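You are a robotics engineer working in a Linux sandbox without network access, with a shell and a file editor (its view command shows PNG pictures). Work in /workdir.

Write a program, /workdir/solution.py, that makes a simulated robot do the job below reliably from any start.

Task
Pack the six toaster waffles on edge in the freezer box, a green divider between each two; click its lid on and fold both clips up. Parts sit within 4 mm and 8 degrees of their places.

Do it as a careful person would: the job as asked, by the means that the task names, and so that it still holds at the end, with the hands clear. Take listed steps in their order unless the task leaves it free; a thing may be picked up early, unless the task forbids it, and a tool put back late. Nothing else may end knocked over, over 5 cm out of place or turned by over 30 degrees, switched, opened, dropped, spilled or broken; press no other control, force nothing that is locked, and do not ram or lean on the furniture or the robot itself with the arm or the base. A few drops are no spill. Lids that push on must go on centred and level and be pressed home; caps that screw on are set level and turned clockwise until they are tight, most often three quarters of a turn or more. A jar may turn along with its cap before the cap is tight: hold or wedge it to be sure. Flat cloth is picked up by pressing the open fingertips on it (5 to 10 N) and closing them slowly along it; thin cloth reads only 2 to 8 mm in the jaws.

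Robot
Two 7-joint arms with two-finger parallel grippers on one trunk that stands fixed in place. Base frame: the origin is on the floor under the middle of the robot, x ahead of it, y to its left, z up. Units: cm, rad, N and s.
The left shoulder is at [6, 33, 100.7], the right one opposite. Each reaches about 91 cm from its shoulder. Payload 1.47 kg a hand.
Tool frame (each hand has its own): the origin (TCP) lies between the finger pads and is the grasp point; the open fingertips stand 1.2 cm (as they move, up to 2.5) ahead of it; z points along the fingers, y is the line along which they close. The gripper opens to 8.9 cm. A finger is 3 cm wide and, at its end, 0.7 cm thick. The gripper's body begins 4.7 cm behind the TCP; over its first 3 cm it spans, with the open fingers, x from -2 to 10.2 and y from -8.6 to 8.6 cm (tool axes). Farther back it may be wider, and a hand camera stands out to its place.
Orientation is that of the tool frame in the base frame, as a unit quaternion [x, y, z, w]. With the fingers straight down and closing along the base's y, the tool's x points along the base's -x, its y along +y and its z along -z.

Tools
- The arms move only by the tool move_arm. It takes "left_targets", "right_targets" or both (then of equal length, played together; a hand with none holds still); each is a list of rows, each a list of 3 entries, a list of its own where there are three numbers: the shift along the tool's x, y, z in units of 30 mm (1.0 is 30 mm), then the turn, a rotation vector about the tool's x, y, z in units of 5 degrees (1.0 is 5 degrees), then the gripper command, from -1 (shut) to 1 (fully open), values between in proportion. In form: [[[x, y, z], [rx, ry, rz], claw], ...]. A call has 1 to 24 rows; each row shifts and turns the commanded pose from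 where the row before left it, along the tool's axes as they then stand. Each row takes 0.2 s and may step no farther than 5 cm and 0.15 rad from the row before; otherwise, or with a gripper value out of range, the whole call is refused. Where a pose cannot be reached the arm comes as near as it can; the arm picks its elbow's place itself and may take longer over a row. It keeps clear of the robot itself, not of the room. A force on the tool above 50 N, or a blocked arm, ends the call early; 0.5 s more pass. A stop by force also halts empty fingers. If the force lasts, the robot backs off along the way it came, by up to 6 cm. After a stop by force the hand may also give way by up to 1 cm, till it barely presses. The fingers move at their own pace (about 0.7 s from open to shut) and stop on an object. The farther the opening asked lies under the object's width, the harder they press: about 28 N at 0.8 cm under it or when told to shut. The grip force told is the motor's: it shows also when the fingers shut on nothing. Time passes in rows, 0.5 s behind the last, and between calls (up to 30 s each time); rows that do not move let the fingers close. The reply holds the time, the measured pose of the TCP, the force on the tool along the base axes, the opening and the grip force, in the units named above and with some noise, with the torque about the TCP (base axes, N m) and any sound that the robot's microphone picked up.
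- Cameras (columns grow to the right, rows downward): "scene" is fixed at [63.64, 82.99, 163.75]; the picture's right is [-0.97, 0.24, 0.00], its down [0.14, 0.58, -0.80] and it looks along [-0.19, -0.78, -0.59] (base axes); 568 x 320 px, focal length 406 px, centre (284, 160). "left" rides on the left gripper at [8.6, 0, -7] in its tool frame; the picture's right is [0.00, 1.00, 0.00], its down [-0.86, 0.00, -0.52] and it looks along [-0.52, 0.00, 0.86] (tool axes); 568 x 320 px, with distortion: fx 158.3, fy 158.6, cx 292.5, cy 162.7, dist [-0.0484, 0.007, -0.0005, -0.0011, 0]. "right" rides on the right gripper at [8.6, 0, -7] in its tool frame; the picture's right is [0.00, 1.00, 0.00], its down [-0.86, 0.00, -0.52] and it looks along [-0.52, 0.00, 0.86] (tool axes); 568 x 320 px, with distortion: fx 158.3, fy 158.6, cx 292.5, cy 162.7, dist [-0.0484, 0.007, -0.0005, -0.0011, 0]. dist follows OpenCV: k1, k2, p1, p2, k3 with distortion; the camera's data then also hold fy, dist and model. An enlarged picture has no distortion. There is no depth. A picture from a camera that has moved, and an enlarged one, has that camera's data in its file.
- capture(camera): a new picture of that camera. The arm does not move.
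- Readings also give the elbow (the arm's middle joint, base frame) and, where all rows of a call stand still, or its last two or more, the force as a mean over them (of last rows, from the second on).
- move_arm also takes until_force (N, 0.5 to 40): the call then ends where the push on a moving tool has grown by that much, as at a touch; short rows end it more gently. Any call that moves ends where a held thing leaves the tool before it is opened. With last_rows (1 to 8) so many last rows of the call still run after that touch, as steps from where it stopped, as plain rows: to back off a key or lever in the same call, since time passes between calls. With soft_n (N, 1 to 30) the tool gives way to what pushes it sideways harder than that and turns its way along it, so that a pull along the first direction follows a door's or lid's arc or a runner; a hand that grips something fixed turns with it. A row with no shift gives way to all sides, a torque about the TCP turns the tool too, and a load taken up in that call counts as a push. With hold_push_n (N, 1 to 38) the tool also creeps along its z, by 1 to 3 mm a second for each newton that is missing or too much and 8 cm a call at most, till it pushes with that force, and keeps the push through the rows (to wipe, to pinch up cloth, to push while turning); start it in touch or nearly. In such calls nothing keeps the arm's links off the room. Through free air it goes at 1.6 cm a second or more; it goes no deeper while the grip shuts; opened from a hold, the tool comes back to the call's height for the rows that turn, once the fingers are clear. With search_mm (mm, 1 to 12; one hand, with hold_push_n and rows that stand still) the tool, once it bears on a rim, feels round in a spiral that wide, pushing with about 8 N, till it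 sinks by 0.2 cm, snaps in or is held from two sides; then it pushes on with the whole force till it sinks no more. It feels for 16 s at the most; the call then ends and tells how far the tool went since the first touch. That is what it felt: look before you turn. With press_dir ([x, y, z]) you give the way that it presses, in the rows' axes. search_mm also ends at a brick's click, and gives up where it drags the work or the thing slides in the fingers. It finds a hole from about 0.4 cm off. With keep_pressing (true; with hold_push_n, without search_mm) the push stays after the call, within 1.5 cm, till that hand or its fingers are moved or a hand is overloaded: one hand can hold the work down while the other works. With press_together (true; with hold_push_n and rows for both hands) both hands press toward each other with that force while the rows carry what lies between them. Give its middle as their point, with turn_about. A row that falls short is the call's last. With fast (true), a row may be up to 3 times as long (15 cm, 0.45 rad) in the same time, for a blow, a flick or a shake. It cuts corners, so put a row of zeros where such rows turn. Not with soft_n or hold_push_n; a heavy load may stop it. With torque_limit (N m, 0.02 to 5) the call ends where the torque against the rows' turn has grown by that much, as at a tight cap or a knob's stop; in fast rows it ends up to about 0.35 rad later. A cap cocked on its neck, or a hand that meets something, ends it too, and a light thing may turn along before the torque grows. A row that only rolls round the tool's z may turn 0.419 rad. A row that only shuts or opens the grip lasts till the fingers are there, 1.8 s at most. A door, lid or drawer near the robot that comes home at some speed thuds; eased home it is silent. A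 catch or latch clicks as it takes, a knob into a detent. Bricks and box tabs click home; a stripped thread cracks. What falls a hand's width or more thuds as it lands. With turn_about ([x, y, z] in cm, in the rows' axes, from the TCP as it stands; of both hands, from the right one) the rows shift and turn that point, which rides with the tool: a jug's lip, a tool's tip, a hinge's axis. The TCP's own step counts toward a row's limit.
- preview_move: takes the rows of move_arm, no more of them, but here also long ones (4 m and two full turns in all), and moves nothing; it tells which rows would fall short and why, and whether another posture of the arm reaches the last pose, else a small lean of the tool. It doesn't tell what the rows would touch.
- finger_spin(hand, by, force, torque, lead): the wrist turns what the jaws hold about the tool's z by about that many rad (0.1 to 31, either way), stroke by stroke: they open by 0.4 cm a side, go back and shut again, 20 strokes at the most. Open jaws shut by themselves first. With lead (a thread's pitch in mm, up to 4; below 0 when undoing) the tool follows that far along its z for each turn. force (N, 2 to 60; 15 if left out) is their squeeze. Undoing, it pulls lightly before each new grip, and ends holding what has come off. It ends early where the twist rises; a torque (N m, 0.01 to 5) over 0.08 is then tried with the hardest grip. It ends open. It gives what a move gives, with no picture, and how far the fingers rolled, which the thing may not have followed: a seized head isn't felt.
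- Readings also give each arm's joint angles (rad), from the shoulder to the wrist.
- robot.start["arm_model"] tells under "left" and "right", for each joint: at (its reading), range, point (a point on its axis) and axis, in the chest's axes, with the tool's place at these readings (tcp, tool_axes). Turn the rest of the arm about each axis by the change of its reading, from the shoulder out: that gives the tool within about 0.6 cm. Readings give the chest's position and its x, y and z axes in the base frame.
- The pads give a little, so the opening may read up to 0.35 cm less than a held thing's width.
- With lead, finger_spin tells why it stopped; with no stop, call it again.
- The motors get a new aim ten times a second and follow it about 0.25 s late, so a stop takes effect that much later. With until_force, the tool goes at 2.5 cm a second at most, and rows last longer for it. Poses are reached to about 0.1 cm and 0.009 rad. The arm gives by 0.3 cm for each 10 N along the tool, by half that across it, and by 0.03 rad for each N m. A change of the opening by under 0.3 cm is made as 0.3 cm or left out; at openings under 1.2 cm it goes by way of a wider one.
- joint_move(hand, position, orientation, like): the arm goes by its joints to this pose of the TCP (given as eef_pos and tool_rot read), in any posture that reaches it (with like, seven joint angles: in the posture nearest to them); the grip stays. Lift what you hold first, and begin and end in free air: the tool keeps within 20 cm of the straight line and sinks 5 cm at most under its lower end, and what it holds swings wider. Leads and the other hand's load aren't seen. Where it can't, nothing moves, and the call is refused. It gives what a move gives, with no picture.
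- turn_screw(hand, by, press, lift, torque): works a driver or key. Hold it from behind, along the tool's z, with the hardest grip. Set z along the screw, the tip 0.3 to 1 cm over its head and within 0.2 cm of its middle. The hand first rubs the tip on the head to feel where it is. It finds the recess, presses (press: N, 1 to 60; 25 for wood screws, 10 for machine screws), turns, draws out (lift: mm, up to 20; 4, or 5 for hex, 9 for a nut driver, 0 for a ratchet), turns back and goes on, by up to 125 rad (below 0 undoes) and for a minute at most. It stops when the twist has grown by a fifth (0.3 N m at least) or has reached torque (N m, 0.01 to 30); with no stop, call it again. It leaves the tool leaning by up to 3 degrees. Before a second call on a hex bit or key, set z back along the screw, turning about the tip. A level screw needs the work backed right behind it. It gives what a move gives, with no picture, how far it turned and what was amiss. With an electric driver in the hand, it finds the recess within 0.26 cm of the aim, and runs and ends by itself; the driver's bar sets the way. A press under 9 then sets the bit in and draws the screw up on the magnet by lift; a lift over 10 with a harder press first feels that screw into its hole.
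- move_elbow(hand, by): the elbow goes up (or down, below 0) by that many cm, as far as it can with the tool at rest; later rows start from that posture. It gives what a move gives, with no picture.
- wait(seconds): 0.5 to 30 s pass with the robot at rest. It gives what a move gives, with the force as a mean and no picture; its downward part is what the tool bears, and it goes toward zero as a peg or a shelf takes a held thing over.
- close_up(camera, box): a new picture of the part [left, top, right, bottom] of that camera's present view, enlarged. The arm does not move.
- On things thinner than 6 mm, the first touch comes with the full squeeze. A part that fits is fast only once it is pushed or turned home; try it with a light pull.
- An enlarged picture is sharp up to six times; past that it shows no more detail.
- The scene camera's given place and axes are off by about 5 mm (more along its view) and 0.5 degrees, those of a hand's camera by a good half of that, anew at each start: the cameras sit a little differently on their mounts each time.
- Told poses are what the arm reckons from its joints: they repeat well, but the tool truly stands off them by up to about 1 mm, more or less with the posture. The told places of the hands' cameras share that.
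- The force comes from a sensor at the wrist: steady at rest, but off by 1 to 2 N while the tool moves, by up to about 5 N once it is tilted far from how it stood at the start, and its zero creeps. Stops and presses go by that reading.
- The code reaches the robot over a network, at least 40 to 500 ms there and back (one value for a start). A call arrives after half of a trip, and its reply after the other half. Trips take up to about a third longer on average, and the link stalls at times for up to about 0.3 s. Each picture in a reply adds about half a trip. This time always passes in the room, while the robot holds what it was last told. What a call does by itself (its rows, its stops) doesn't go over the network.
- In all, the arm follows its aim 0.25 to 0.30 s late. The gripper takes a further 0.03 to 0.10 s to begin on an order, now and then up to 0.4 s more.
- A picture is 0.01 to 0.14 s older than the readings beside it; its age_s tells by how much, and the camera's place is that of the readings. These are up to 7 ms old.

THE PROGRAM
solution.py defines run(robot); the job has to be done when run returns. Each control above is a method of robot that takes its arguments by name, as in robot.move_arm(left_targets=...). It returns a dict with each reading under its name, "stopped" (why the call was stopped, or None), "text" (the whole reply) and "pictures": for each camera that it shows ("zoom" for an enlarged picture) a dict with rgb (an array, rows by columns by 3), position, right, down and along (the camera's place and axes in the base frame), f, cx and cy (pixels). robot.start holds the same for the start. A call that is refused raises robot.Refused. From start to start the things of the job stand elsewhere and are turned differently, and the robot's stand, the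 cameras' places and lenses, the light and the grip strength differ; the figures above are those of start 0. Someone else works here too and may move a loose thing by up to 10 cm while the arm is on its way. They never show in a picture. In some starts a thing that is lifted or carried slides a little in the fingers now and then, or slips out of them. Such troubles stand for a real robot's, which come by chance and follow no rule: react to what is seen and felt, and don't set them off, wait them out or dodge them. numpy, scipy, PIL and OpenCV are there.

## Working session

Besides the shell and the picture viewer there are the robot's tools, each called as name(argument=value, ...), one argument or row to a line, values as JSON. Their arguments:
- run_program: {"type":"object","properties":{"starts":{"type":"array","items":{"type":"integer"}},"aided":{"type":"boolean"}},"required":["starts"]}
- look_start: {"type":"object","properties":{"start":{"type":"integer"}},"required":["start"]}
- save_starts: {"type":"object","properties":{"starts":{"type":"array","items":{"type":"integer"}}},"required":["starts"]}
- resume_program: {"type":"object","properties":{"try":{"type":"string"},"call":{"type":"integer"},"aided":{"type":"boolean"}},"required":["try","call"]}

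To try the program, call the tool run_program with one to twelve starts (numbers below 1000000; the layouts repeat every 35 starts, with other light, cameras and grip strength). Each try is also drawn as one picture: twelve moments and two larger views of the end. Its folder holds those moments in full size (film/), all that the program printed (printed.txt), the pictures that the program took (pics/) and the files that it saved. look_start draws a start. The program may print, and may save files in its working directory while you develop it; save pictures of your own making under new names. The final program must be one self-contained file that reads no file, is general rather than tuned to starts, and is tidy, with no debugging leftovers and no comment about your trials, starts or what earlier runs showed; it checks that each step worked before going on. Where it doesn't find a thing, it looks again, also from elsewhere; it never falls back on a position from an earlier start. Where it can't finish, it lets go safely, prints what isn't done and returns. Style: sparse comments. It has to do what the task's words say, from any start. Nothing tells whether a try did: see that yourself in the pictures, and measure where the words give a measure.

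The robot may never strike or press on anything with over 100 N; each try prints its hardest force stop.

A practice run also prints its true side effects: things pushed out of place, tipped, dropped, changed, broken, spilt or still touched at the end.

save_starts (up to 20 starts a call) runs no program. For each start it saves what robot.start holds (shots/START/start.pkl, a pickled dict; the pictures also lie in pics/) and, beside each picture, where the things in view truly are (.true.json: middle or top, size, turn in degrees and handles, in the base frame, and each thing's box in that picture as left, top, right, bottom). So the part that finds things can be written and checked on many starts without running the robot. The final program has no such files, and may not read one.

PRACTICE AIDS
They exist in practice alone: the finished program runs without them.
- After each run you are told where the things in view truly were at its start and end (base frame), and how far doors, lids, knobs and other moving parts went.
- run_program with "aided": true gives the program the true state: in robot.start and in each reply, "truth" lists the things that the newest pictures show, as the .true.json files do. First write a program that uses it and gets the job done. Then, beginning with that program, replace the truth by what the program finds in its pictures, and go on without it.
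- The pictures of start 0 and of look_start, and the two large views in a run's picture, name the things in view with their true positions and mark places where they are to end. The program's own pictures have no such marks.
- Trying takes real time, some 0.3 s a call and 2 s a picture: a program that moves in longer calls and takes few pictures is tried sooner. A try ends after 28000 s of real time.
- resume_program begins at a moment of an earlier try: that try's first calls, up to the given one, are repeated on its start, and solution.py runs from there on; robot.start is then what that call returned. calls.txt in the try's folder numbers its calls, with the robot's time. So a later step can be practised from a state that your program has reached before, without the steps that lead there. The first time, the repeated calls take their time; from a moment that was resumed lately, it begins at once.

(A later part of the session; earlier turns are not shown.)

View /workdir/v/a.png

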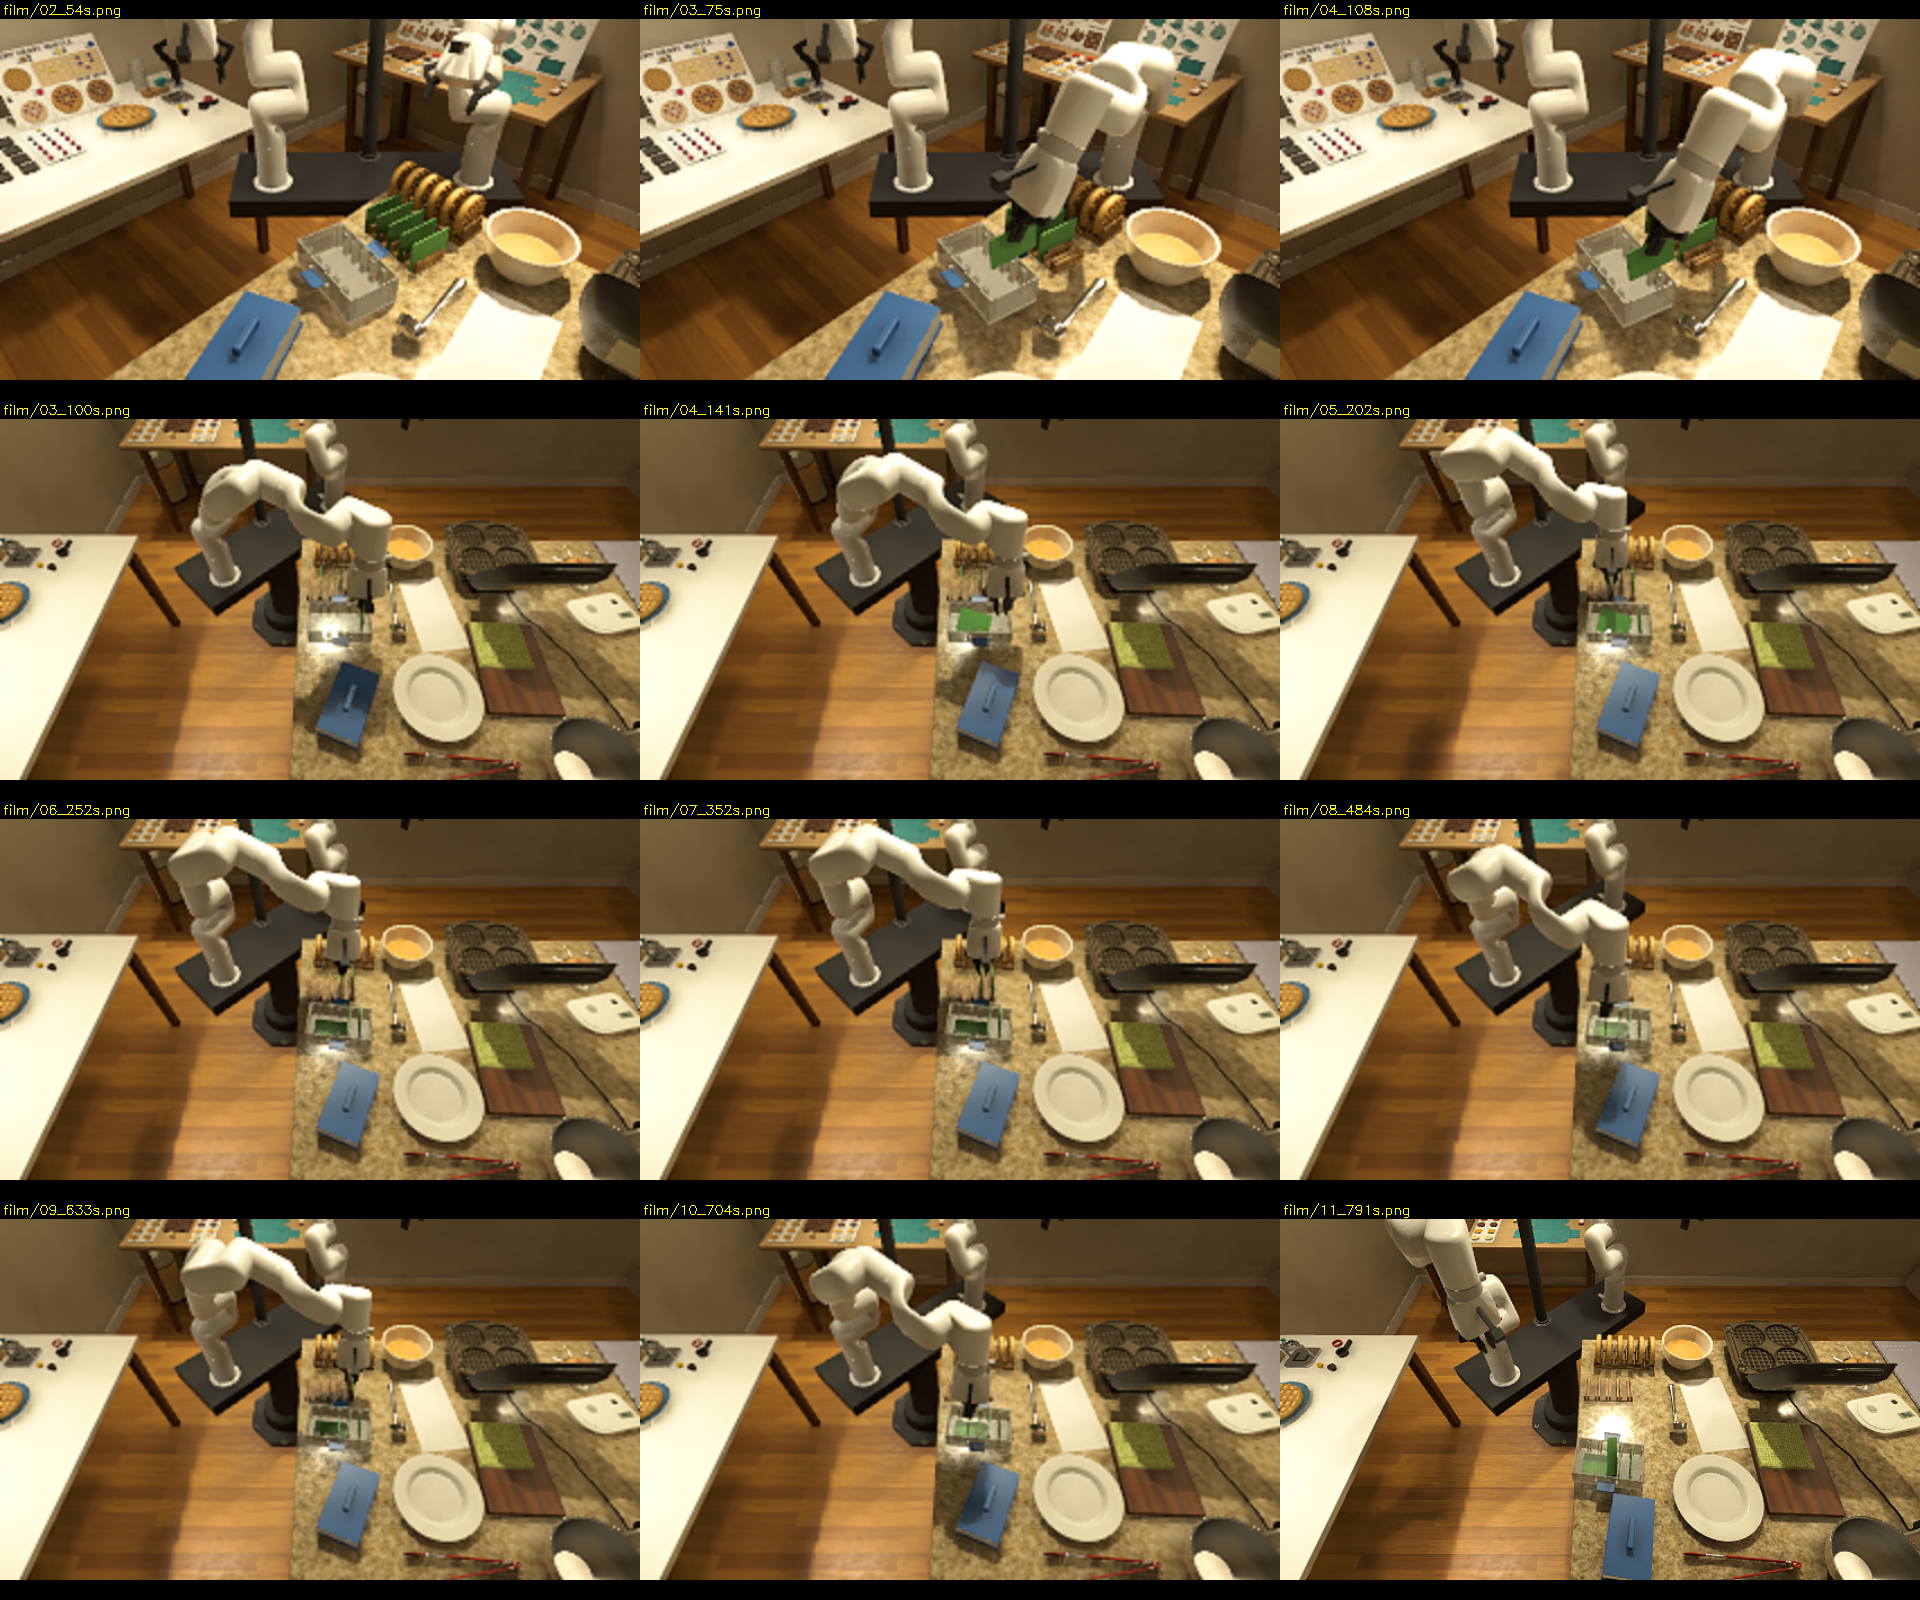

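```bash
cd /workdir && wc -l src/*.py && cat src/10_head.py src/50_arm.py
```

```text
  119 src/10_head.py
   61 src/20_view.py
  167 src/30_edges.py
   49 src/40_mount.py
  147 src/50_arm.py
  421 src/60_job.py
  964 total
"""Pack six waffles and five dividers in the freezer box, click its lid on and shut both clips."""
import itertools
from collections import namedtuple
from contextlib import suppress

import cv2
import numpy as np
from scipy.ndimage import gaussian_filter1d
from scipy.optimize import least_squares, linear_sum_assignment
from scipy.spatial.transform import Rotation

# Sizes in cm. A thing's x runs across the box or rack, its y along it.
COUNTER = 91.1
BOX_X, BOX_Y, BOX_H, WALL, FLOOR, PITCH = 5.5, 9.6, 6.6, 0.3, 0.4, 3.1
HINGE_X, HINGE_H, CLIP_LEN, CLIP_Y, SHUT_WIDTH = 6.25, 4.8, 2.65, 2.4, 13.2
LID_H, LID_SEAT, HANDLE_H, HANDLE_X, HANDLE_Y = 5.0, 6.25, 2.1, 0.8, 3.5
ARM_LENGTH, WRIST_BACK, WRIST_SIDE = 64.88, 24.68, 7.6
CAMERA_AT, CAMERA_AXIS = np.array([8.6, 0, -7.0]), np.array([-0.52, 0, 0.855])
FULL_OPEN, FINGER_HALF = 8.9, 1.5
UP = np.array([0, 0, 1.0])
rad = np.radians

# Weights on a picture's tones under which a thing stands out from its ground by about 1.
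BLUE, GREY, GREEN, GOLD, DARK = (1.1, 0, 0, 0), (5, 0, 0, 0), (0, 4, 0, 0), (0, 0, 4.5, 0.15), (0, 0, 0, -1)

Part = namedtuple("Part", "name count x y z corner tone spacing stand clear jaw squeeze release")
DIVIDER = Part("divider", count=5, x=5.1, y=0.15, z=3.7, corner=0.6, tone=GREEN, spacing=3.6, stand=4.3,
               clear=9.2, jaw=1.8, squeeze=0.0, release=1.5)
WAFFLE = Part("waffle", count=6, x=4.95, y=0.85, z=4.95, corner=4.95, tone=GOLD, spacing=3.7, stand=5.75,
              clear=12.2, jaw=2.7, squeeze=1.63, release=2.05)

# How freely a fit may shift and turn a thing.
LYING = np.array([1, 1, 0, 0, 0, 0.2])
HANGING = np.array([1, 1, 0.4, 0.03, 0.03, 0.2])


class Setback(Exception):
    """A step went wrong and may be tried again."""


class Stuck(Exception):
    """The job cannot go on."""


def turn(vector):
    return Rotation.from_rotvec(vector).as_matrix()


def turn_vector(matrix):
    return Rotation.from_matrix(matrix).as_rotvec()


def wrap(angle, period=2 * np.pi):
    return (angle + period / 2) % period - period / 2


def bearing(vector):
    return np.arctan2(vector[1], vector[0])


class Pose:
    def __init__(self, p=(0, 0, 0), r=None):
        self.p = np.array(p, float)
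        self.r = np.eye(3) if r is None else r

    def __call__(self, points):
        return np.asarray(points, float) @ self.r.T + self.p

    def __mul__(self, other):
        return Pose(self(other.p), self.r @ other.r)

    def __add__(self, shift):
        return Pose(self.p + shift, self.r)

    def inverse(self):
        return Pose(-self.p @ self.r, self.r.T)

    def at_height(self, z):
        return Pose([self.p[0], self.p[1], z], self.r)

    def facing(self, heading):
        """The same symmetric thing, with its x as near to the heading as can be."""
        return self if np.cos(self.yaw - heading) >= 0 else self * HALF_TURN

    @property
    def yaw(self):
        return bearing(self.r[:, 0])


HALF_TURN = Pose(r=turn(np.pi * UP))


def level(p, yaw):
    return Pose(p, turn(yaw * UP))


def apart(one, other):
    return np.hypot(*(one.p - other.p)[:2])


def agree(one, other, distance=0.6):
    return apart(one, other) < distance and abs(wrap(one.yaw - other.yaw, np.pi)) < distance / 9


def offsets(part, spacing):
    return [spacing * (k - (part.count - 1) / 2) for k in range(part.count)]


def hand_frame(heading, lean=0.0, roll=0.0):
    """Fingers down, camera toward the heading; lean swings the tips that way, roll to its left."""
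    return turn(heading * UP) @ turn([np.pi + roll, 0, 0]) @ turn([0, lean, 0])


def hand_heading(r):
    return np.arctan2(r[1, 0] + r[0, 1], r[0, 0] - r[1, 1])


def tips_ahead(opening):
    return np.interp(opening, [0, 2, 4, 6, 7, FULL_OPEN], [2.47, 2.42, 2.27, 1.97, 1.75, 1.2])


class Arm:
    def __init__(self, robot, side, readings):
        self.robot, self.side, self.readings = robot, side, readings
        model = robot.start["arm_model"][side]
        self.shoulder = np.add(readings["chest position"], model["point"][0])
        self.wrist_sign = -np.sign(np.dot(model["axis"][6], model["tool_axes"][2]))
        self.aim, self.jaw = self.pose, FULL_OPEN
        self.lens = View(robot.start["pictures"][side])
        self.lens.pose = self.pose.inverse() * self.lens.pose
        self.mount = None

    def read(self, name):
        return np.array(self.readings[f"{self.side}_{name}"], float)

    @property
    def pose(self):
        return Pose(self.read("eef_pos"), Rotation.from_quat(self.read("tool_rot")).as_matrix())

    def toward(self, pose):
        return bearing(pose.p - self.shoulder)

    def twist(self, pose):
        return abs(wrap(hand_heading(pose.r) - self.toward(pose)))

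    def slack(self, *poses):
        """How much farther the arm could stretch at the worst of these poses."""
        spans = []
        for pose in poses:
            wrist = (pose([0, 0, -WRIST_BACK]) - self.shoulder) @ pose.r
            spans.append(np.hypot(wrist[2], np.hypot(*wrist[:2]) - WRIST_SIDE))
        return ARM_LENGTH - max(spans)

    def within(self, pose):
        """The pose, drawn toward the shoulder till the arm can reach it."""
        for _ in range(200):
            if self.slack(pose) > 0.6:
                break
            pose = pose + (self.shoulder - pose.p) * [0.004, 0.004, 0]
        return pose

    def between(self, start, goal, step):
        """Poses from start to goal, turning the way that the wrist joint has room for."""
        swing = wrap(hand_heading(goal.r) - hand_heading(start.r))
        if abs(swing) > 0.5:
            wrist = (self.wrist_sign * self.read("joint angles")[6]
                     + wrap(hand_heading(start.r) - hand_heading(self.aim.r))
                     - wrap(self.toward(goal) - self.toward(self.aim)))
            swing = wrap(wrist + swing) - wrist
        rest = turn_vector((turn(swing * UP) @ start.r).T @ goal.r)
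        turning = (abs(swing) + np.linalg.norm(rest)) / min(0.138 + step / 500, step / 8)
        count = int(max(np.linalg.norm(goal.p - start.p) / step, turning)) + 1
        return [Pose(start.p + t * (goal.p - start.p), turn(t * swing * UP) @ start.r @ turn(t * rest))
                for t in np.arange(1, count + 1) / count]

    def through(self, goals, step):
        return [pose for start, goal in zip([self.aim, *goals], goals) for pose in self.between(start, goal, step)]

    def rows(self, poses):
        claw = float(np.clip(2 * self.jaw / FULL_OPEN - 1, -1, 1))
        steps = [a.inverse() * b for a, b in zip([self.aim] + poses, poses)]
        return [[(s.p / 3).tolist(), (turn_vector(s.r) / rad(5)).tolist(), claw] for s in steps]

    def move(self, *goals, jaw=None, step=4.0, pressing=False, **options):
        """Go through the goals. Returns whether a touch, felt with until_force, ended the move."""
        if jaw is not None:
            self.jaw = jaw
        poses = self.through([self.within(pose) for pose in self.through(goals, step)], 4.9)
        for k in range(0, len(poses), 24):
            stopped = drive({self: poses[k:k + 24]}, **options)
            if stopped and "as much as was asked" in stopped:
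                return True
            if stopped:
                raise Setback(stopped)
            miss = self.aim.inverse() * self.pose
            if pressing:
                continue
            if np.linalg.norm(miss.p) > 0.5 or np.linalg.norm(turn_vector(miss.r)) > 0.04:
                self.aim = self.pose
                raise Setback(f"the {self.side} arm fell short")
            self.aim *= Pose(0.3 * miss.p, turn(0.3 * turn_vector(miss.r)))
        return False

    def travel(self, goal, height=COUNTER + 16.5, jaw=None):
        """Up to the height, across and down to the goal."""
        self.move(*[pose.at_height(height) for pose in (self.aim, goal) if pose.p[2] < height], goal, jaw=jaw)

    def park(self):
        self.travel(Pose(self.shoulder + [27, 12 * np.sign(self.shoulder[1]), 20], hand_frame(0)), COUNTER + 18)

    def grip(self, width):
        for _ in range(3):
            self.move(self.aim, jaw=width, pressing=True)
            if abs(self.read("opening") - width) < 0.3 or self.read("grip_force") > 2:
                break
        return float(self.read("opening"))

    def view(self, picture, hidden=()):
        return View(picture, self.mount, [*map(self.pose, hand_shape(self.read("opening"))), *hidden])

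    def look(self, points=None, hidden=()):
        """A new picture, enlarged round these points if some are given."""
        if points is None:
            return self.view(self.robot.capture(camera=self.side)["pictures"][self.side], hidden)
        pixels = self.lens.project(self.pose.inverse()(points))
        size = np.array(self.lens.rgb.shape[1::-1])
        low = np.clip(pixels.min(0), 0, size - 40)
        frame = [int(v) for v in (*low, *np.clip(pixels.max(0), low + 40, size))]
        return self.view(self.robot.close_up(camera=self.side, box=frame)["pictures"]["zoom"], hidden)

    def look_at(self, spot, distance=27.0, swing=0, lean=23, hidden=()):
        """Look down on the spot, leaning as much more as its distance needs."""
        for lean in range(lean, 66, 6):
            r = hand_frame(self.toward(spot) + rad(swing), rad(lean))
            pose = Pose(spot.at_height(COUNTER + 4).p - r @ (CAMERA_AT + distance * CAMERA_AXIS), r)
            if self.slack(pose) > 1:
                break
        self.travel(pose.at_height(max(pose.p[2], COUNTER + 18)))
        return self.look(hidden=hidden)

    def survey(self, spot, hidden=()):
        """Three views of the spot from above."""
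        spot = level(spot.p, self.toward(spot))
        return [self.look_at(spot * Pose([x, y, 0]), 29, hidden=hidden) for x, y in ((-5, -7), (-1, 0), (-5, 7))]

    def calibrate(self, spot):
        views, tools = [], []
        spot = level(self.shoulder, self.toward(spot)) * Pose([min(apart(spot, Pose(self.shoulder)), 50), 0, 0])
        self.travel(self.aim, jaw=FULL_OPEN)
        for stance in ((24, 75, 25), (24, 0, 0), (34, 0, 46), (24, -75, 25)):
            views.append(self.look_at(spot, *stance))
            tools.append(self.pose)
        self.mount = mount_error([View(view.picture) for view in views], tools)
        for view in views:
            view.pose = view.told * self.mount
        return views


def drive(paths, **options):
    """One call that leads each of these arms through its poses. Returns why it was stopped, if it was."""
    first = next(iter(paths))
    reply = first.robot.move_arm(**{arm.side + "_targets": arm.rows(poses) for arm, poses in paths.items()}, **options)
    first.readings.update(reply, sounds=first.readings["sounds"] + str(reply.get("heard") or ""))
    for arm, poses in paths.items():
        arm.aim = arm.pose if reply["stopped"] else poses[-1]
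    return reply["stopped"]
```

```bash
cd /workdir && cat src/60_job.py
```

```text
def part_hold(part, lean):
    """The tool's pose on a part that it takes from above by its faces."""
    r = hand_frame(0, rad(lean))
    depth = 2.6 if part is DIVIDER else 2.1 - 1.25 * r[0, 2]
    return Pose([0.9 * r[0, 2], 0, part.z - depth] - 2.45 * r[:, 2], r)


def lid_hold(heading, lean, width):
    """The tool's pose on the lid's handle, with the fingertips just clear of its top."""
    r = hand_frame(heading, rad(lean))
    lowest = turn(heading * UP) @ [-FINGER_HALF * max(0, 1 - lean / 45), 0, LID_H + 0.25]
    return Pose(lowest - r @ [-FINGER_HALF, 0, tips_ahead(width)], r)


class Pusher:
    """A way for one shut hand to fold the clip on the +x side of a box pose."""

    def __init__(self, arm, side, inward, first_lean, last_lean, roll):
        self.arm, self.side, self.inward, self.leans, self.roll = arm, side, inward, (first_lean, last_lean), roll
        self.tip = np.array([FINGER_HALF if inward else -FINGER_HALF, 0, 2.45])
        self.above, self.shut = self.at(10, 7), self.at(6.4, 6.9, 1)
        self.possible = arm.twist(self.shut) < 2.2 and arm.slack(self.above, self.shut) > 1.2
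        strain = last_lean - 35 if inward else first_lean + 5 * max(last_lean, 0)
        self.effort = strain + abs(roll) + 25 * arm.twist(self.shut)
        self.forearm = np.linspace(arm.shoulder, self.shut([0, 0, -WRIST_BACK]), 12)[:, :2]

    def at(self, x, z, progress=0.0):
        r = hand_frame(np.pi * self.inward, rad(np.interp(progress, (0, 1), self.leans)), rad(self.roll))
        return self.side * Pose([x, 0, z] - r @ self.tip, r)

    def span(self):
        return self.side.inverse()(self.arm.pose(self.tip))[0]


def clip_plan(arms, box):
    """The easiest pair of pushers for the two clips, with the arms well apart."""
    def ways(arm, side):
        leans = ((0, 0, 0), (0, 10, 0), (0, 20, 0), (0, 20, 4), (1, 35, 35), (1, 45, 45), (1, 55, 55))
        rolls = (0, 15, -15, 25, -25, 35, -35, 45, -45)
        pushers = [Pusher(arm, side, inward, first, last - 12 * (abs(roll) > 25 and not inward), roll)
                   for (inward, first, last), roll in itertools.product(leans, rolls)]
        return [pusher for pusher in pushers if pusher.possible]

    def effort(pair):
        gap = min(np.linalg.norm(a.forearm - b.forearm[-1], axis=1).min() for a, b in (pair, pair[::-1]))
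        return pair[0].effort + pair[1].effort + 12 * max(0, 26 - gap)

    pairs = [pair for side in (box, box * HALF_TURN)
             for pair in itertools.product(ways(arms[0], side), ways(arms[1], side * HALF_TURN))]
    if not pairs:
        raise Stuck("the clips are out of reach")
    return min(pairs, key=effort)


class Job:
    def __init__(self, robot):
        self.robot, self.readings = robot, dict(robot.start, sounds="")
        self.arms = [Arm(robot, side, self.readings) for side in ("left", "right")]
        self.arm = self.box = self.lid = self.way_back = None
        self.stands = {}

    def use(self, arm):
        if arm is not self.arm:
            self.arms[arm is self.arms[0]].park()
            self.arm = arm
        if arm.mount is None and self.box:
            arm.calibrate(self.next_to(self.box))

    def next_to(self, pose):
        """The neighbouring place in the row of things that begins with the lid."""
        return pose + (pose.p - self.lid.p) * [1, 1, 0] * 15 / apart(pose, self.lid)

    def locate(self, name, model, guess, least, hidden=()):
        """Look for a thing at the guess, then round about it."""
        ring = [guess + 22 * turn(angle * UP)[:, 0] for angle in self.arm.toward(guess) + rad([180, 90, 0, -90])]
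        for spot in [guess, *ring]:
            for _ in range(2):
                views = self.arm.survey(spot, hidden)
                found, score = search(views, model, search(views, model, spot, 24)[0], 4.5, 0.12, 0.2)
                if score > least and apart(found, spot) < 7:
                    return found.facing(guess.yaw)
                spot = found
        raise Stuck(f"the {name} cannot be found")

    def locate_box(self):
        self.box = self.locate("box", box_edges, self.box, 0.4)

    def get_bearings(self):
        views = [View(self.robot.start["pictures"]["scene"])]
        views += [arm.view(self.robot.start["pictures"][arm.side]) for arm in self.arms]
        hint = search(views, lid_edges, Pose([60, 0, COUNTER]), 60, cell=0.6)[0]
        self.arms.sort(key=lambda arm: apart(hint, Pose(arm.shoulder)))
        for aside, arm in itertools.product((0.45, 1.3), self.arms):
            self.use(arm)
            spot = Pose([55, aside * arm.shoulder[1], COUNTER])
            views = [arm.look_at(spot, 34, lean=40)]
            (box, box_score), (self.lid, lid_score) = (search(views, model, spot, 46) for model in (box_edges, lid_edges))
            if box_score > 0.4 and lid_score > 0.6:
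                break
        else:
            raise Stuck("the box and its lid cannot be found")
        self.arms.sort(key=lambda arm: apart(self.lid, Pose(arm.shoulder)))
        self.box = box.facing(self.arms[0].toward(box))
        self.use(self.arms[0])

    def find_stand(self, part):
        guess = self.next_to(self.stands.get(DIVIDER, self.box)).at_height(COUNTER + part.stand)
        self.stands[part] = self.locate(f"{part.name}s", row_edges(part), guess, 0.35, [self.box(BOX_BULK)])
        return [self.stands[part] * Pose([0, y, 0]) for y in offsets(part, part.spacing)]

    def take_stock(self, part, count):
        """Where the parts that are still to be packed stand now."""
        views = self.arm.survey(self.stands[part], [self.box(BOX_BULK)])
        found = itertools.islice(matches(views, part_edges(part), self.stands[part], 21, 0.6, 0.2), count)
        return [pose for pose, score in found if score > 0.3]

    def slot(self, part, y):
        return self.box * Pose([0, y, FLOOR + part.z])

    def next_transfer(self, part, stock, free):
        """Share the parts out among the free places so that all can be reached, and choose the next."""
        def easiest(y, item):
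            slot, ways = self.slot(part, y), [(1e3, None, None, item)]
            for arm, lean, turned in itertools.product(self.arms, (15, 25, 35, 45), (0, 1)):
                hold, source = part_hold(part, lean), item.facing(slot.yaw + turned * np.pi)
                above = (source + 4.5 * UP, slot.at_height(COUNTER + 8.4 + part.z))
                if arm.twist(source * hold) < 2.3 and arm.slack(*[pose * hold for pose in above]) > 1:
                    spread = (apart(source, shoulder) - apart(slot, shoulder)) ** 2 / 1000
                    ways.append((lean + 15 * turned + 50 * (arm is self.arms[1]) - spread, arm, hold, source))
            return min(ways, key=lambda way: way[0])

        shoulder = Pose(self.arms[0].shoulder)
        ways = [[easiest(y, item) for item in stock] for y in free]
        pairs = zip(*linear_sum_assignment([[way[0] for way in row] for row in ways]))
        pairs = [(ways[i][j][1] is self.arms[0], apart(stock[j], shoulder), i, j) for i, j in pairs if ways[i][j][1]]
        if not pairs:
            raise Stuck(f"no {part.name} stands within reach, and {len(free)} more are needed")
        i, j = min(pairs)[2:]
        del stock[j]
        return (*ways[i][j][1:], free[i])

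    def sight_part(self, part, pose):
        view = self.arm.look(pose(block((-6, 6), (-5, 5), (-part.z, part.z))))
        return pinpoint(view, part_edges(part), pose, 0.55, (0.3, 0.9, 0.45, 0.22))

    def sight_box(self, hidden=()):
        """Take the box's pose from a new picture. Returns the picture if the box is where it was."""
        view = self.arm.look(self.box(block((-9.5, 10), (-10.5, 10.5), (4, 7))), hidden)
        expected, found = self.box, pinpoint(view, box_edges, self.box, 0.4)
        if found:
            self.box = found
        else:
            self.locate_box()
        return view if found and agree(found, expected, 0.8) else None

    def pick(self, part, item, hold):
        """Grip the part where it stands. Returns the tool's pose on it."""
        arm = self.arm
        for _ in range(3):
            arm.travel(item * hold + 4.5 * UP, jaw=part.jaw)
            expected, item = item, self.sight_part(part, item)
            if not item:
                raise Setback(f"a {part.name} is not where it was")
            if agree(item, expected):
                break
        if arm.move(item * hold + 3.2 * UP, item * hold, until_force=4):
            raise Setback(f"the fingers met something beside a {part.name}")
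        self.way_back = arm.aim
        arm.grip(part.squeeze)
        hold = Pose((item.inverse() * arm.pose).p * [1, 0, 1], hold.r)
        arm.move(arm.aim + 3.5 * UP, step=1)
        return hold

    def carry(self, part, hold, y):
        """Bring the part over its place. Returns the tool's pose on it as seen there."""
        for _ in range(3):
            above = self.slot(part, y).at_height(COUNTER + part.clear + part.z) * hold
            self.arm.travel(above, above.p[2])
            view = self.sight_box()
            if view:
                held = self.arm.pose * hold.inverse()
                seen, share = fit(view, part_edges(part), held, np.array([1, 1, 0, 0, 0, 0]), (0.8, 0.45, 0.22))
                if share < 0.25:
                    raise Setback(f"the {part.name} is no longer in the fingers")
                slid = (held.inverse() * seen).p[0]
                return Pose([-slid, 0, 0]) * hold if abs(slid) > 0.45 and share > 0.6 else hold
        raise Stuck("the box cannot be made out")

    def lower(self, part, hold, y):
        """Lower the part into its place. Returns whether it went far enough to be let go."""
        goal = self.slot(part, y) * hold
        self.arm.move(goal + 0.1 * UP, step=1, until_force=4)
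        return self.arm.pose.p[2] - goal.p[2] < 3

    def insert_waffle(self, hold, y):
        self.arm.move(self.slot(WAFFLE, y) * hold + 8.6 * UP)
        return self.lower(WAFFLE, hold, y)

    def insert_divider(self, hold, y):
        """Lead the far corner into its slot first, slide it up to the wall, then swing the near one down."""
        def cornered(x, height, tilt):
            corner = Pose([DIVIDER.x, 0, -DIVIDER.z])
            swung = Pose([x, aside, BOX_H - FLOOR + height], turn([0, rad(tilt), 0]))
            return self.slot(DIVIDER, y) * corner * swung * corner.inverse() * hold

        arm = self.arm
        for ahead, aside in ((0.03, 0), (0.2, 0), (0.1, 0.22), (0.1, -0.22), (0.5, 0), (0.2, 0.4), (0.2, -0.4)):
            arm.move(cornered(-0.45, 2, 7))
            depth = -0.6
            if arm.move(cornered(-0.45, depth, 7), step=0.25, until_force=3):
                depth += arm.pose.p[2] - cornered(-0.45, depth, 7).p[2] + 0.6
                arm.move(cornered(-0.45, depth, 7))
            swing = [cornered(ahead, depth, 7)] * 2 + [cornered(ahead, depth, 0), cornered(ahead - 0.05, depth - 0.6, 0)]
            if not arm.move(*swing, step=0.2, until_force=5):
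                self.box *= Pose([ahead - 0.05, aside, 0])
                if self.lower(DIVIDER, hold, y):
                    return True
            arm.move(arm.aim.at_height(cornered(0, 2.6, 0).p[2]), cornered(0, 2.6, 0), step=1)
            if not self.sight_box():
                self.carry(DIVIDER, hold, y)
        return False

    def put_back(self, jaw):
        """Set what the hand holds down where it was taken."""
        way_back, self.way_back = self.way_back, None
        self.arm.travel(way_back + 8 * UP, way_back.p[2] + 11.5)
        self.arm.move(way_back, step=1, until_force=4)
        self.let_go(jaw)

    def let_go(self, jaw):
        self.way_back = None
        self.arm.grip(jaw)
        self.arm.move(self.arm.aim + 4.5 * UP, step=2)

    def is_seated(self, part, hold, y):
        slot = self.slot(part, y)
        above = slot * hold + 4.5 * UP
        self.arm.travel(above, above.p[2] + min(apart(above, self.arm.aim), 4))
        seen = self.sight_part(part, slot)
        return bool(seen) and agree(seen, slot, 0.9)

    def pack(self, part):
        self.use(self.arms[0])
        stock, free = self.find_stand(part), offsets(part, PITCH)
        for _ in range(part.count + 10):
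            arm, hold, item, y = self.next_transfer(part, stock, free)
            self.use(arm)
            try:
                held = self.carry(part, self.pick(part, item, hold), y)
                if (self.insert_divider if part is DIVIDER else self.insert_waffle)(held, y):
                    self.let_go(part.release)
                else:
                    self.put_back(part.release)
            except Setback as setback:
                self.recover(setback, part.jaw)
            if self.is_seated(part, hold, y):
                free.remove(y)
            if not free:
                return
            if len(stock) < len(free):
                stock = self.take_stock(part, len(free))
        raise Stuck(f"{len(free)} {part.name}s would not go in")

    def recover(self, setback, jaw):
        print("Trying again:", setback)
        if self.way_back and "left the tool" not in str(setback):
            self.put_back(jaw)
        else:
            self.let_go(jaw)

    def lid_way(self):
        """The easiest grip on the handle that reaches both the lid and the box."""
        arm, ways = self.arm, []
        for lean, quarter, box in itertools.product(range(10, 61, 10), range(4), (self.box, self.box * HALF_TURN)):
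            width = 2 * (HANDLE_X if quarter % 2 else HANDLE_Y)
            hold = lid_hold(quarter * np.pi / 2, lean, width)
            if arm.slack(self.lid * hold + 3 * UP, box * hold + 11 * UP) > 1:
                ways.append((lean + 4.6 * width + 10 * (arm.twist(box * hold) + arm.twist(self.lid * hold)), hold, width, box))
        if not ways:
            raise Stuck("the lid is out of reach")
        return min(ways, key=lambda way: way[0])[1:]

    def sight_lid(self, pose):
        return pinpoint(self.arm.look(pose(LID_BULK * [1.25, 1.15, 1])), lid_edges, pose, 0.55)

    def pick_lid(self, hold, width):
        arm = self.arm
        arm.travel(self.lid * hold + 3 * UP, jaw=min(width + 2.4, FULL_OPEN))
        lid = self.sight_lid(self.lid)
        if not lid:
            raise Setback("the lid is not where it was")
        if arm.move(lid * hold + 2.6 * UP, lid * hold, until_force=4):
            raise Setback("the fingers met something beside the handle")
        if abs(arm.grip(width - 1.2) - width) > 0.6:
            raise Setback("the fingers missed the handle")
        self.lid, self.way_back = self.sight_lid(lid) or lid, arm.aim
        return self.lid.inverse() * arm.pose

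    def lid_is_home(self):
        return self.readings["sounds"].rfind("snap") > self.readings["sounds"].rfind("pop")

    def press_lid(self):
        arm, rest = self.arm, self.arm.aim
        while not self.lid_is_home() and arm.read("force")[2] < 38 and rest.p[2] - arm.aim.p[2] < 6:
            arm.move(arm.aim + -0.35 * UP, step=0.2, pressing=True)
        arm.move(arm.pose, pressing=True)
        return self.lid_is_home()

    def set_lid_on(self, hold):
        arm, height = self.arm, (self.box * hold).p[2] + 12
        beside = self.box.facing(arm.toward(self.box)) * Pose([-15, 0, 0])
        arm.travel((beside.facing(self.box.yaw) * hold).at_height(height), height)
        before = self.box
        self.sight_box([(arm.pose * hold.inverse())(LID_BULK)])
        if agree(before, self.box, 0.5):
            self.box = before
        arm.travel((self.box * hold).at_height(height), height)
        for x, y in ((0, 0), (0, 0), (0.25, 0), (-0.25, 0), (0, 0.25), (0, -0.25)):
            held = arm.pose * hold.inverse()
            seen, share = fit(arm.look(held(LID_BULK * [1.25, 1.15, 1])), lid_edges, held, HANGING, (1.2, 0.5, 0.22))
            if share > 0.4 and np.linalg.norm(seen(LID_BULK) - held(LID_BULK), axis=1).max() > 0.6:
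                hold = seen.inverse() * arm.pose
            goal = self.box * Pose([x, y, LID_SEAT]) * hold
            arm.move(goal + 4.8 * UP)
            if not arm.move(goal + 0.8 * UP, step=1, until_force=4):
                arm.move(goal + -0.6 * UP, step=0.2, until_force=4)
            if arm.pose.p[2] - goal.p[2] < 0.6 and self.press_lid():
                return True
            arm.move(goal + 4.8 * UP, step=1)
        return False

    def close_lid(self):
        self.use(self.arms[0])
        for attempt in range(5):
            if attempt:
                self.lid = self.locate("lid", lid_edges, self.lid, 0.65)
            hold, width, self.box = self.lid_way()
            jaw = min(width + 2.4, FULL_OPEN)
            self.arm.travel(self.box * hold + 11 * UP, jaw=jaw)
            self.sight_box()
            try:
                if self.set_lid_on(self.pick_lid(hold, width)):
                    self.let_go(jaw)
                    return
                self.put_back(jaw)
            except Setback as setback:
                self.recover(setback, jaw)
        raise Stuck("the lid would not click on")

    def locate_closed_box(self):
        lid = self.box + LID_SEAT * UP
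        lid = self.sight_lid(lid) or self.locate("closed box", lid_edges, lid, 0.65)
        self.box = lid.at_height(COUNTER)

    def fold(self, pusher):
        arm = pusher.arm
        arm.move(pusher.at(9.7, 4.3), until_force=4)
        low = np.clip(pusher.side.inverse()(arm.pose(pusher.tip))[2] + 0.05, 4.3, 4.9)
        angles = rad([0, 0, 10, 20, 30, 40, 50, 60, 68, 75])
        arm.move(*[pusher.at(HINGE_X + 2.4 * np.cos(a), low + (6.85 - low) * np.sin(a), a / angles[-1]) for a in angles],
                 pressing=True)

    def squeeze(self, plan):
        """Press both clips home at once, so that each hand backs the other. Returns whether both took."""
        rests = [pusher.arm.aim for pusher in plan]
        for _ in range(30):
            drive({p.arm: [p.arm.aim + (0.4 * (rest.p[2] - p.arm.pose.p[2]) * UP - 0.13 * p.side.r[:, 0])]
                   for p, rest in zip(plan, rests)})
            force = max(np.linalg.norm(p.arm.read("force")) for p in plan)
            clicks = self.readings["sounds"].count("click")
            if clicks >= 2 or force > 40 or not self.lid_is_home():
                break
        # Two clicks at once sound as one; then the width between the fingertips tells.
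        shut = clicks >= 2 or (clicks == 1 and sum(p.span() for p in plan) + 0.016 * force < SHUT_WIDTH)
        drive({p.arm: [Pose((p.arm.aim.p + rest.p) / 2, rest.r), rest, rest + 2.5 * p.side.r[:, 0]]
               for p, rest in zip(plan, rests)})
        return shut

    def shut_clips(self):
        for _ in range(3):
            self.locate_closed_box()
            plan, shut = clip_plan(self.arms, self.box), False
            try:
                for pusher in plan:
                    pusher.arm.travel(pusher.above, COUNTER + 18, jaw=0)
                for pusher in plan:
                    self.fold(pusher)
                shut = self.squeeze(plan)
            except Setback as setback:
                print("Trying again:", setback)
            self.arms[1].park()
            self.arm.travel(self.arm.aim.at_height(COUNTER + 18))
            self.arm.look_at(self.box, 31)
            if shut and self.lid_is_home():
                return
        raise Stuck("the clips would not catch")

    def withdraw(self):
        if self.way_back:
            with suppress(Setback):
                self.put_back(min(self.arm.read("opening") + 1, FULL_OPEN))
        for arm in self.arms[::-1]:
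            with suppress(Setback):
                arm.park()


def run(robot):
    job = Job(robot)
    steps = [("finding the box", job.get_bearings), ("packing the dividers", lambda: job.pack(DIVIDER)),
             ("packing the waffles", lambda: job.pack(WAFFLE)), ("clicking the lid on", job.close_lid),
             ("folding the clips up", job.shut_clips)]
    try:
        while steps:
            steps[0][1]()
            del steps[0]
        print("Done: the box is packed, its lid is on and both clips are up.")
    except (Setback, Stuck, robot.Refused) as trouble:
        print(f"Stopped: {trouble}. Not done: {', '.join(name for name, _ in steps)}.")
    job.withdraw()
```

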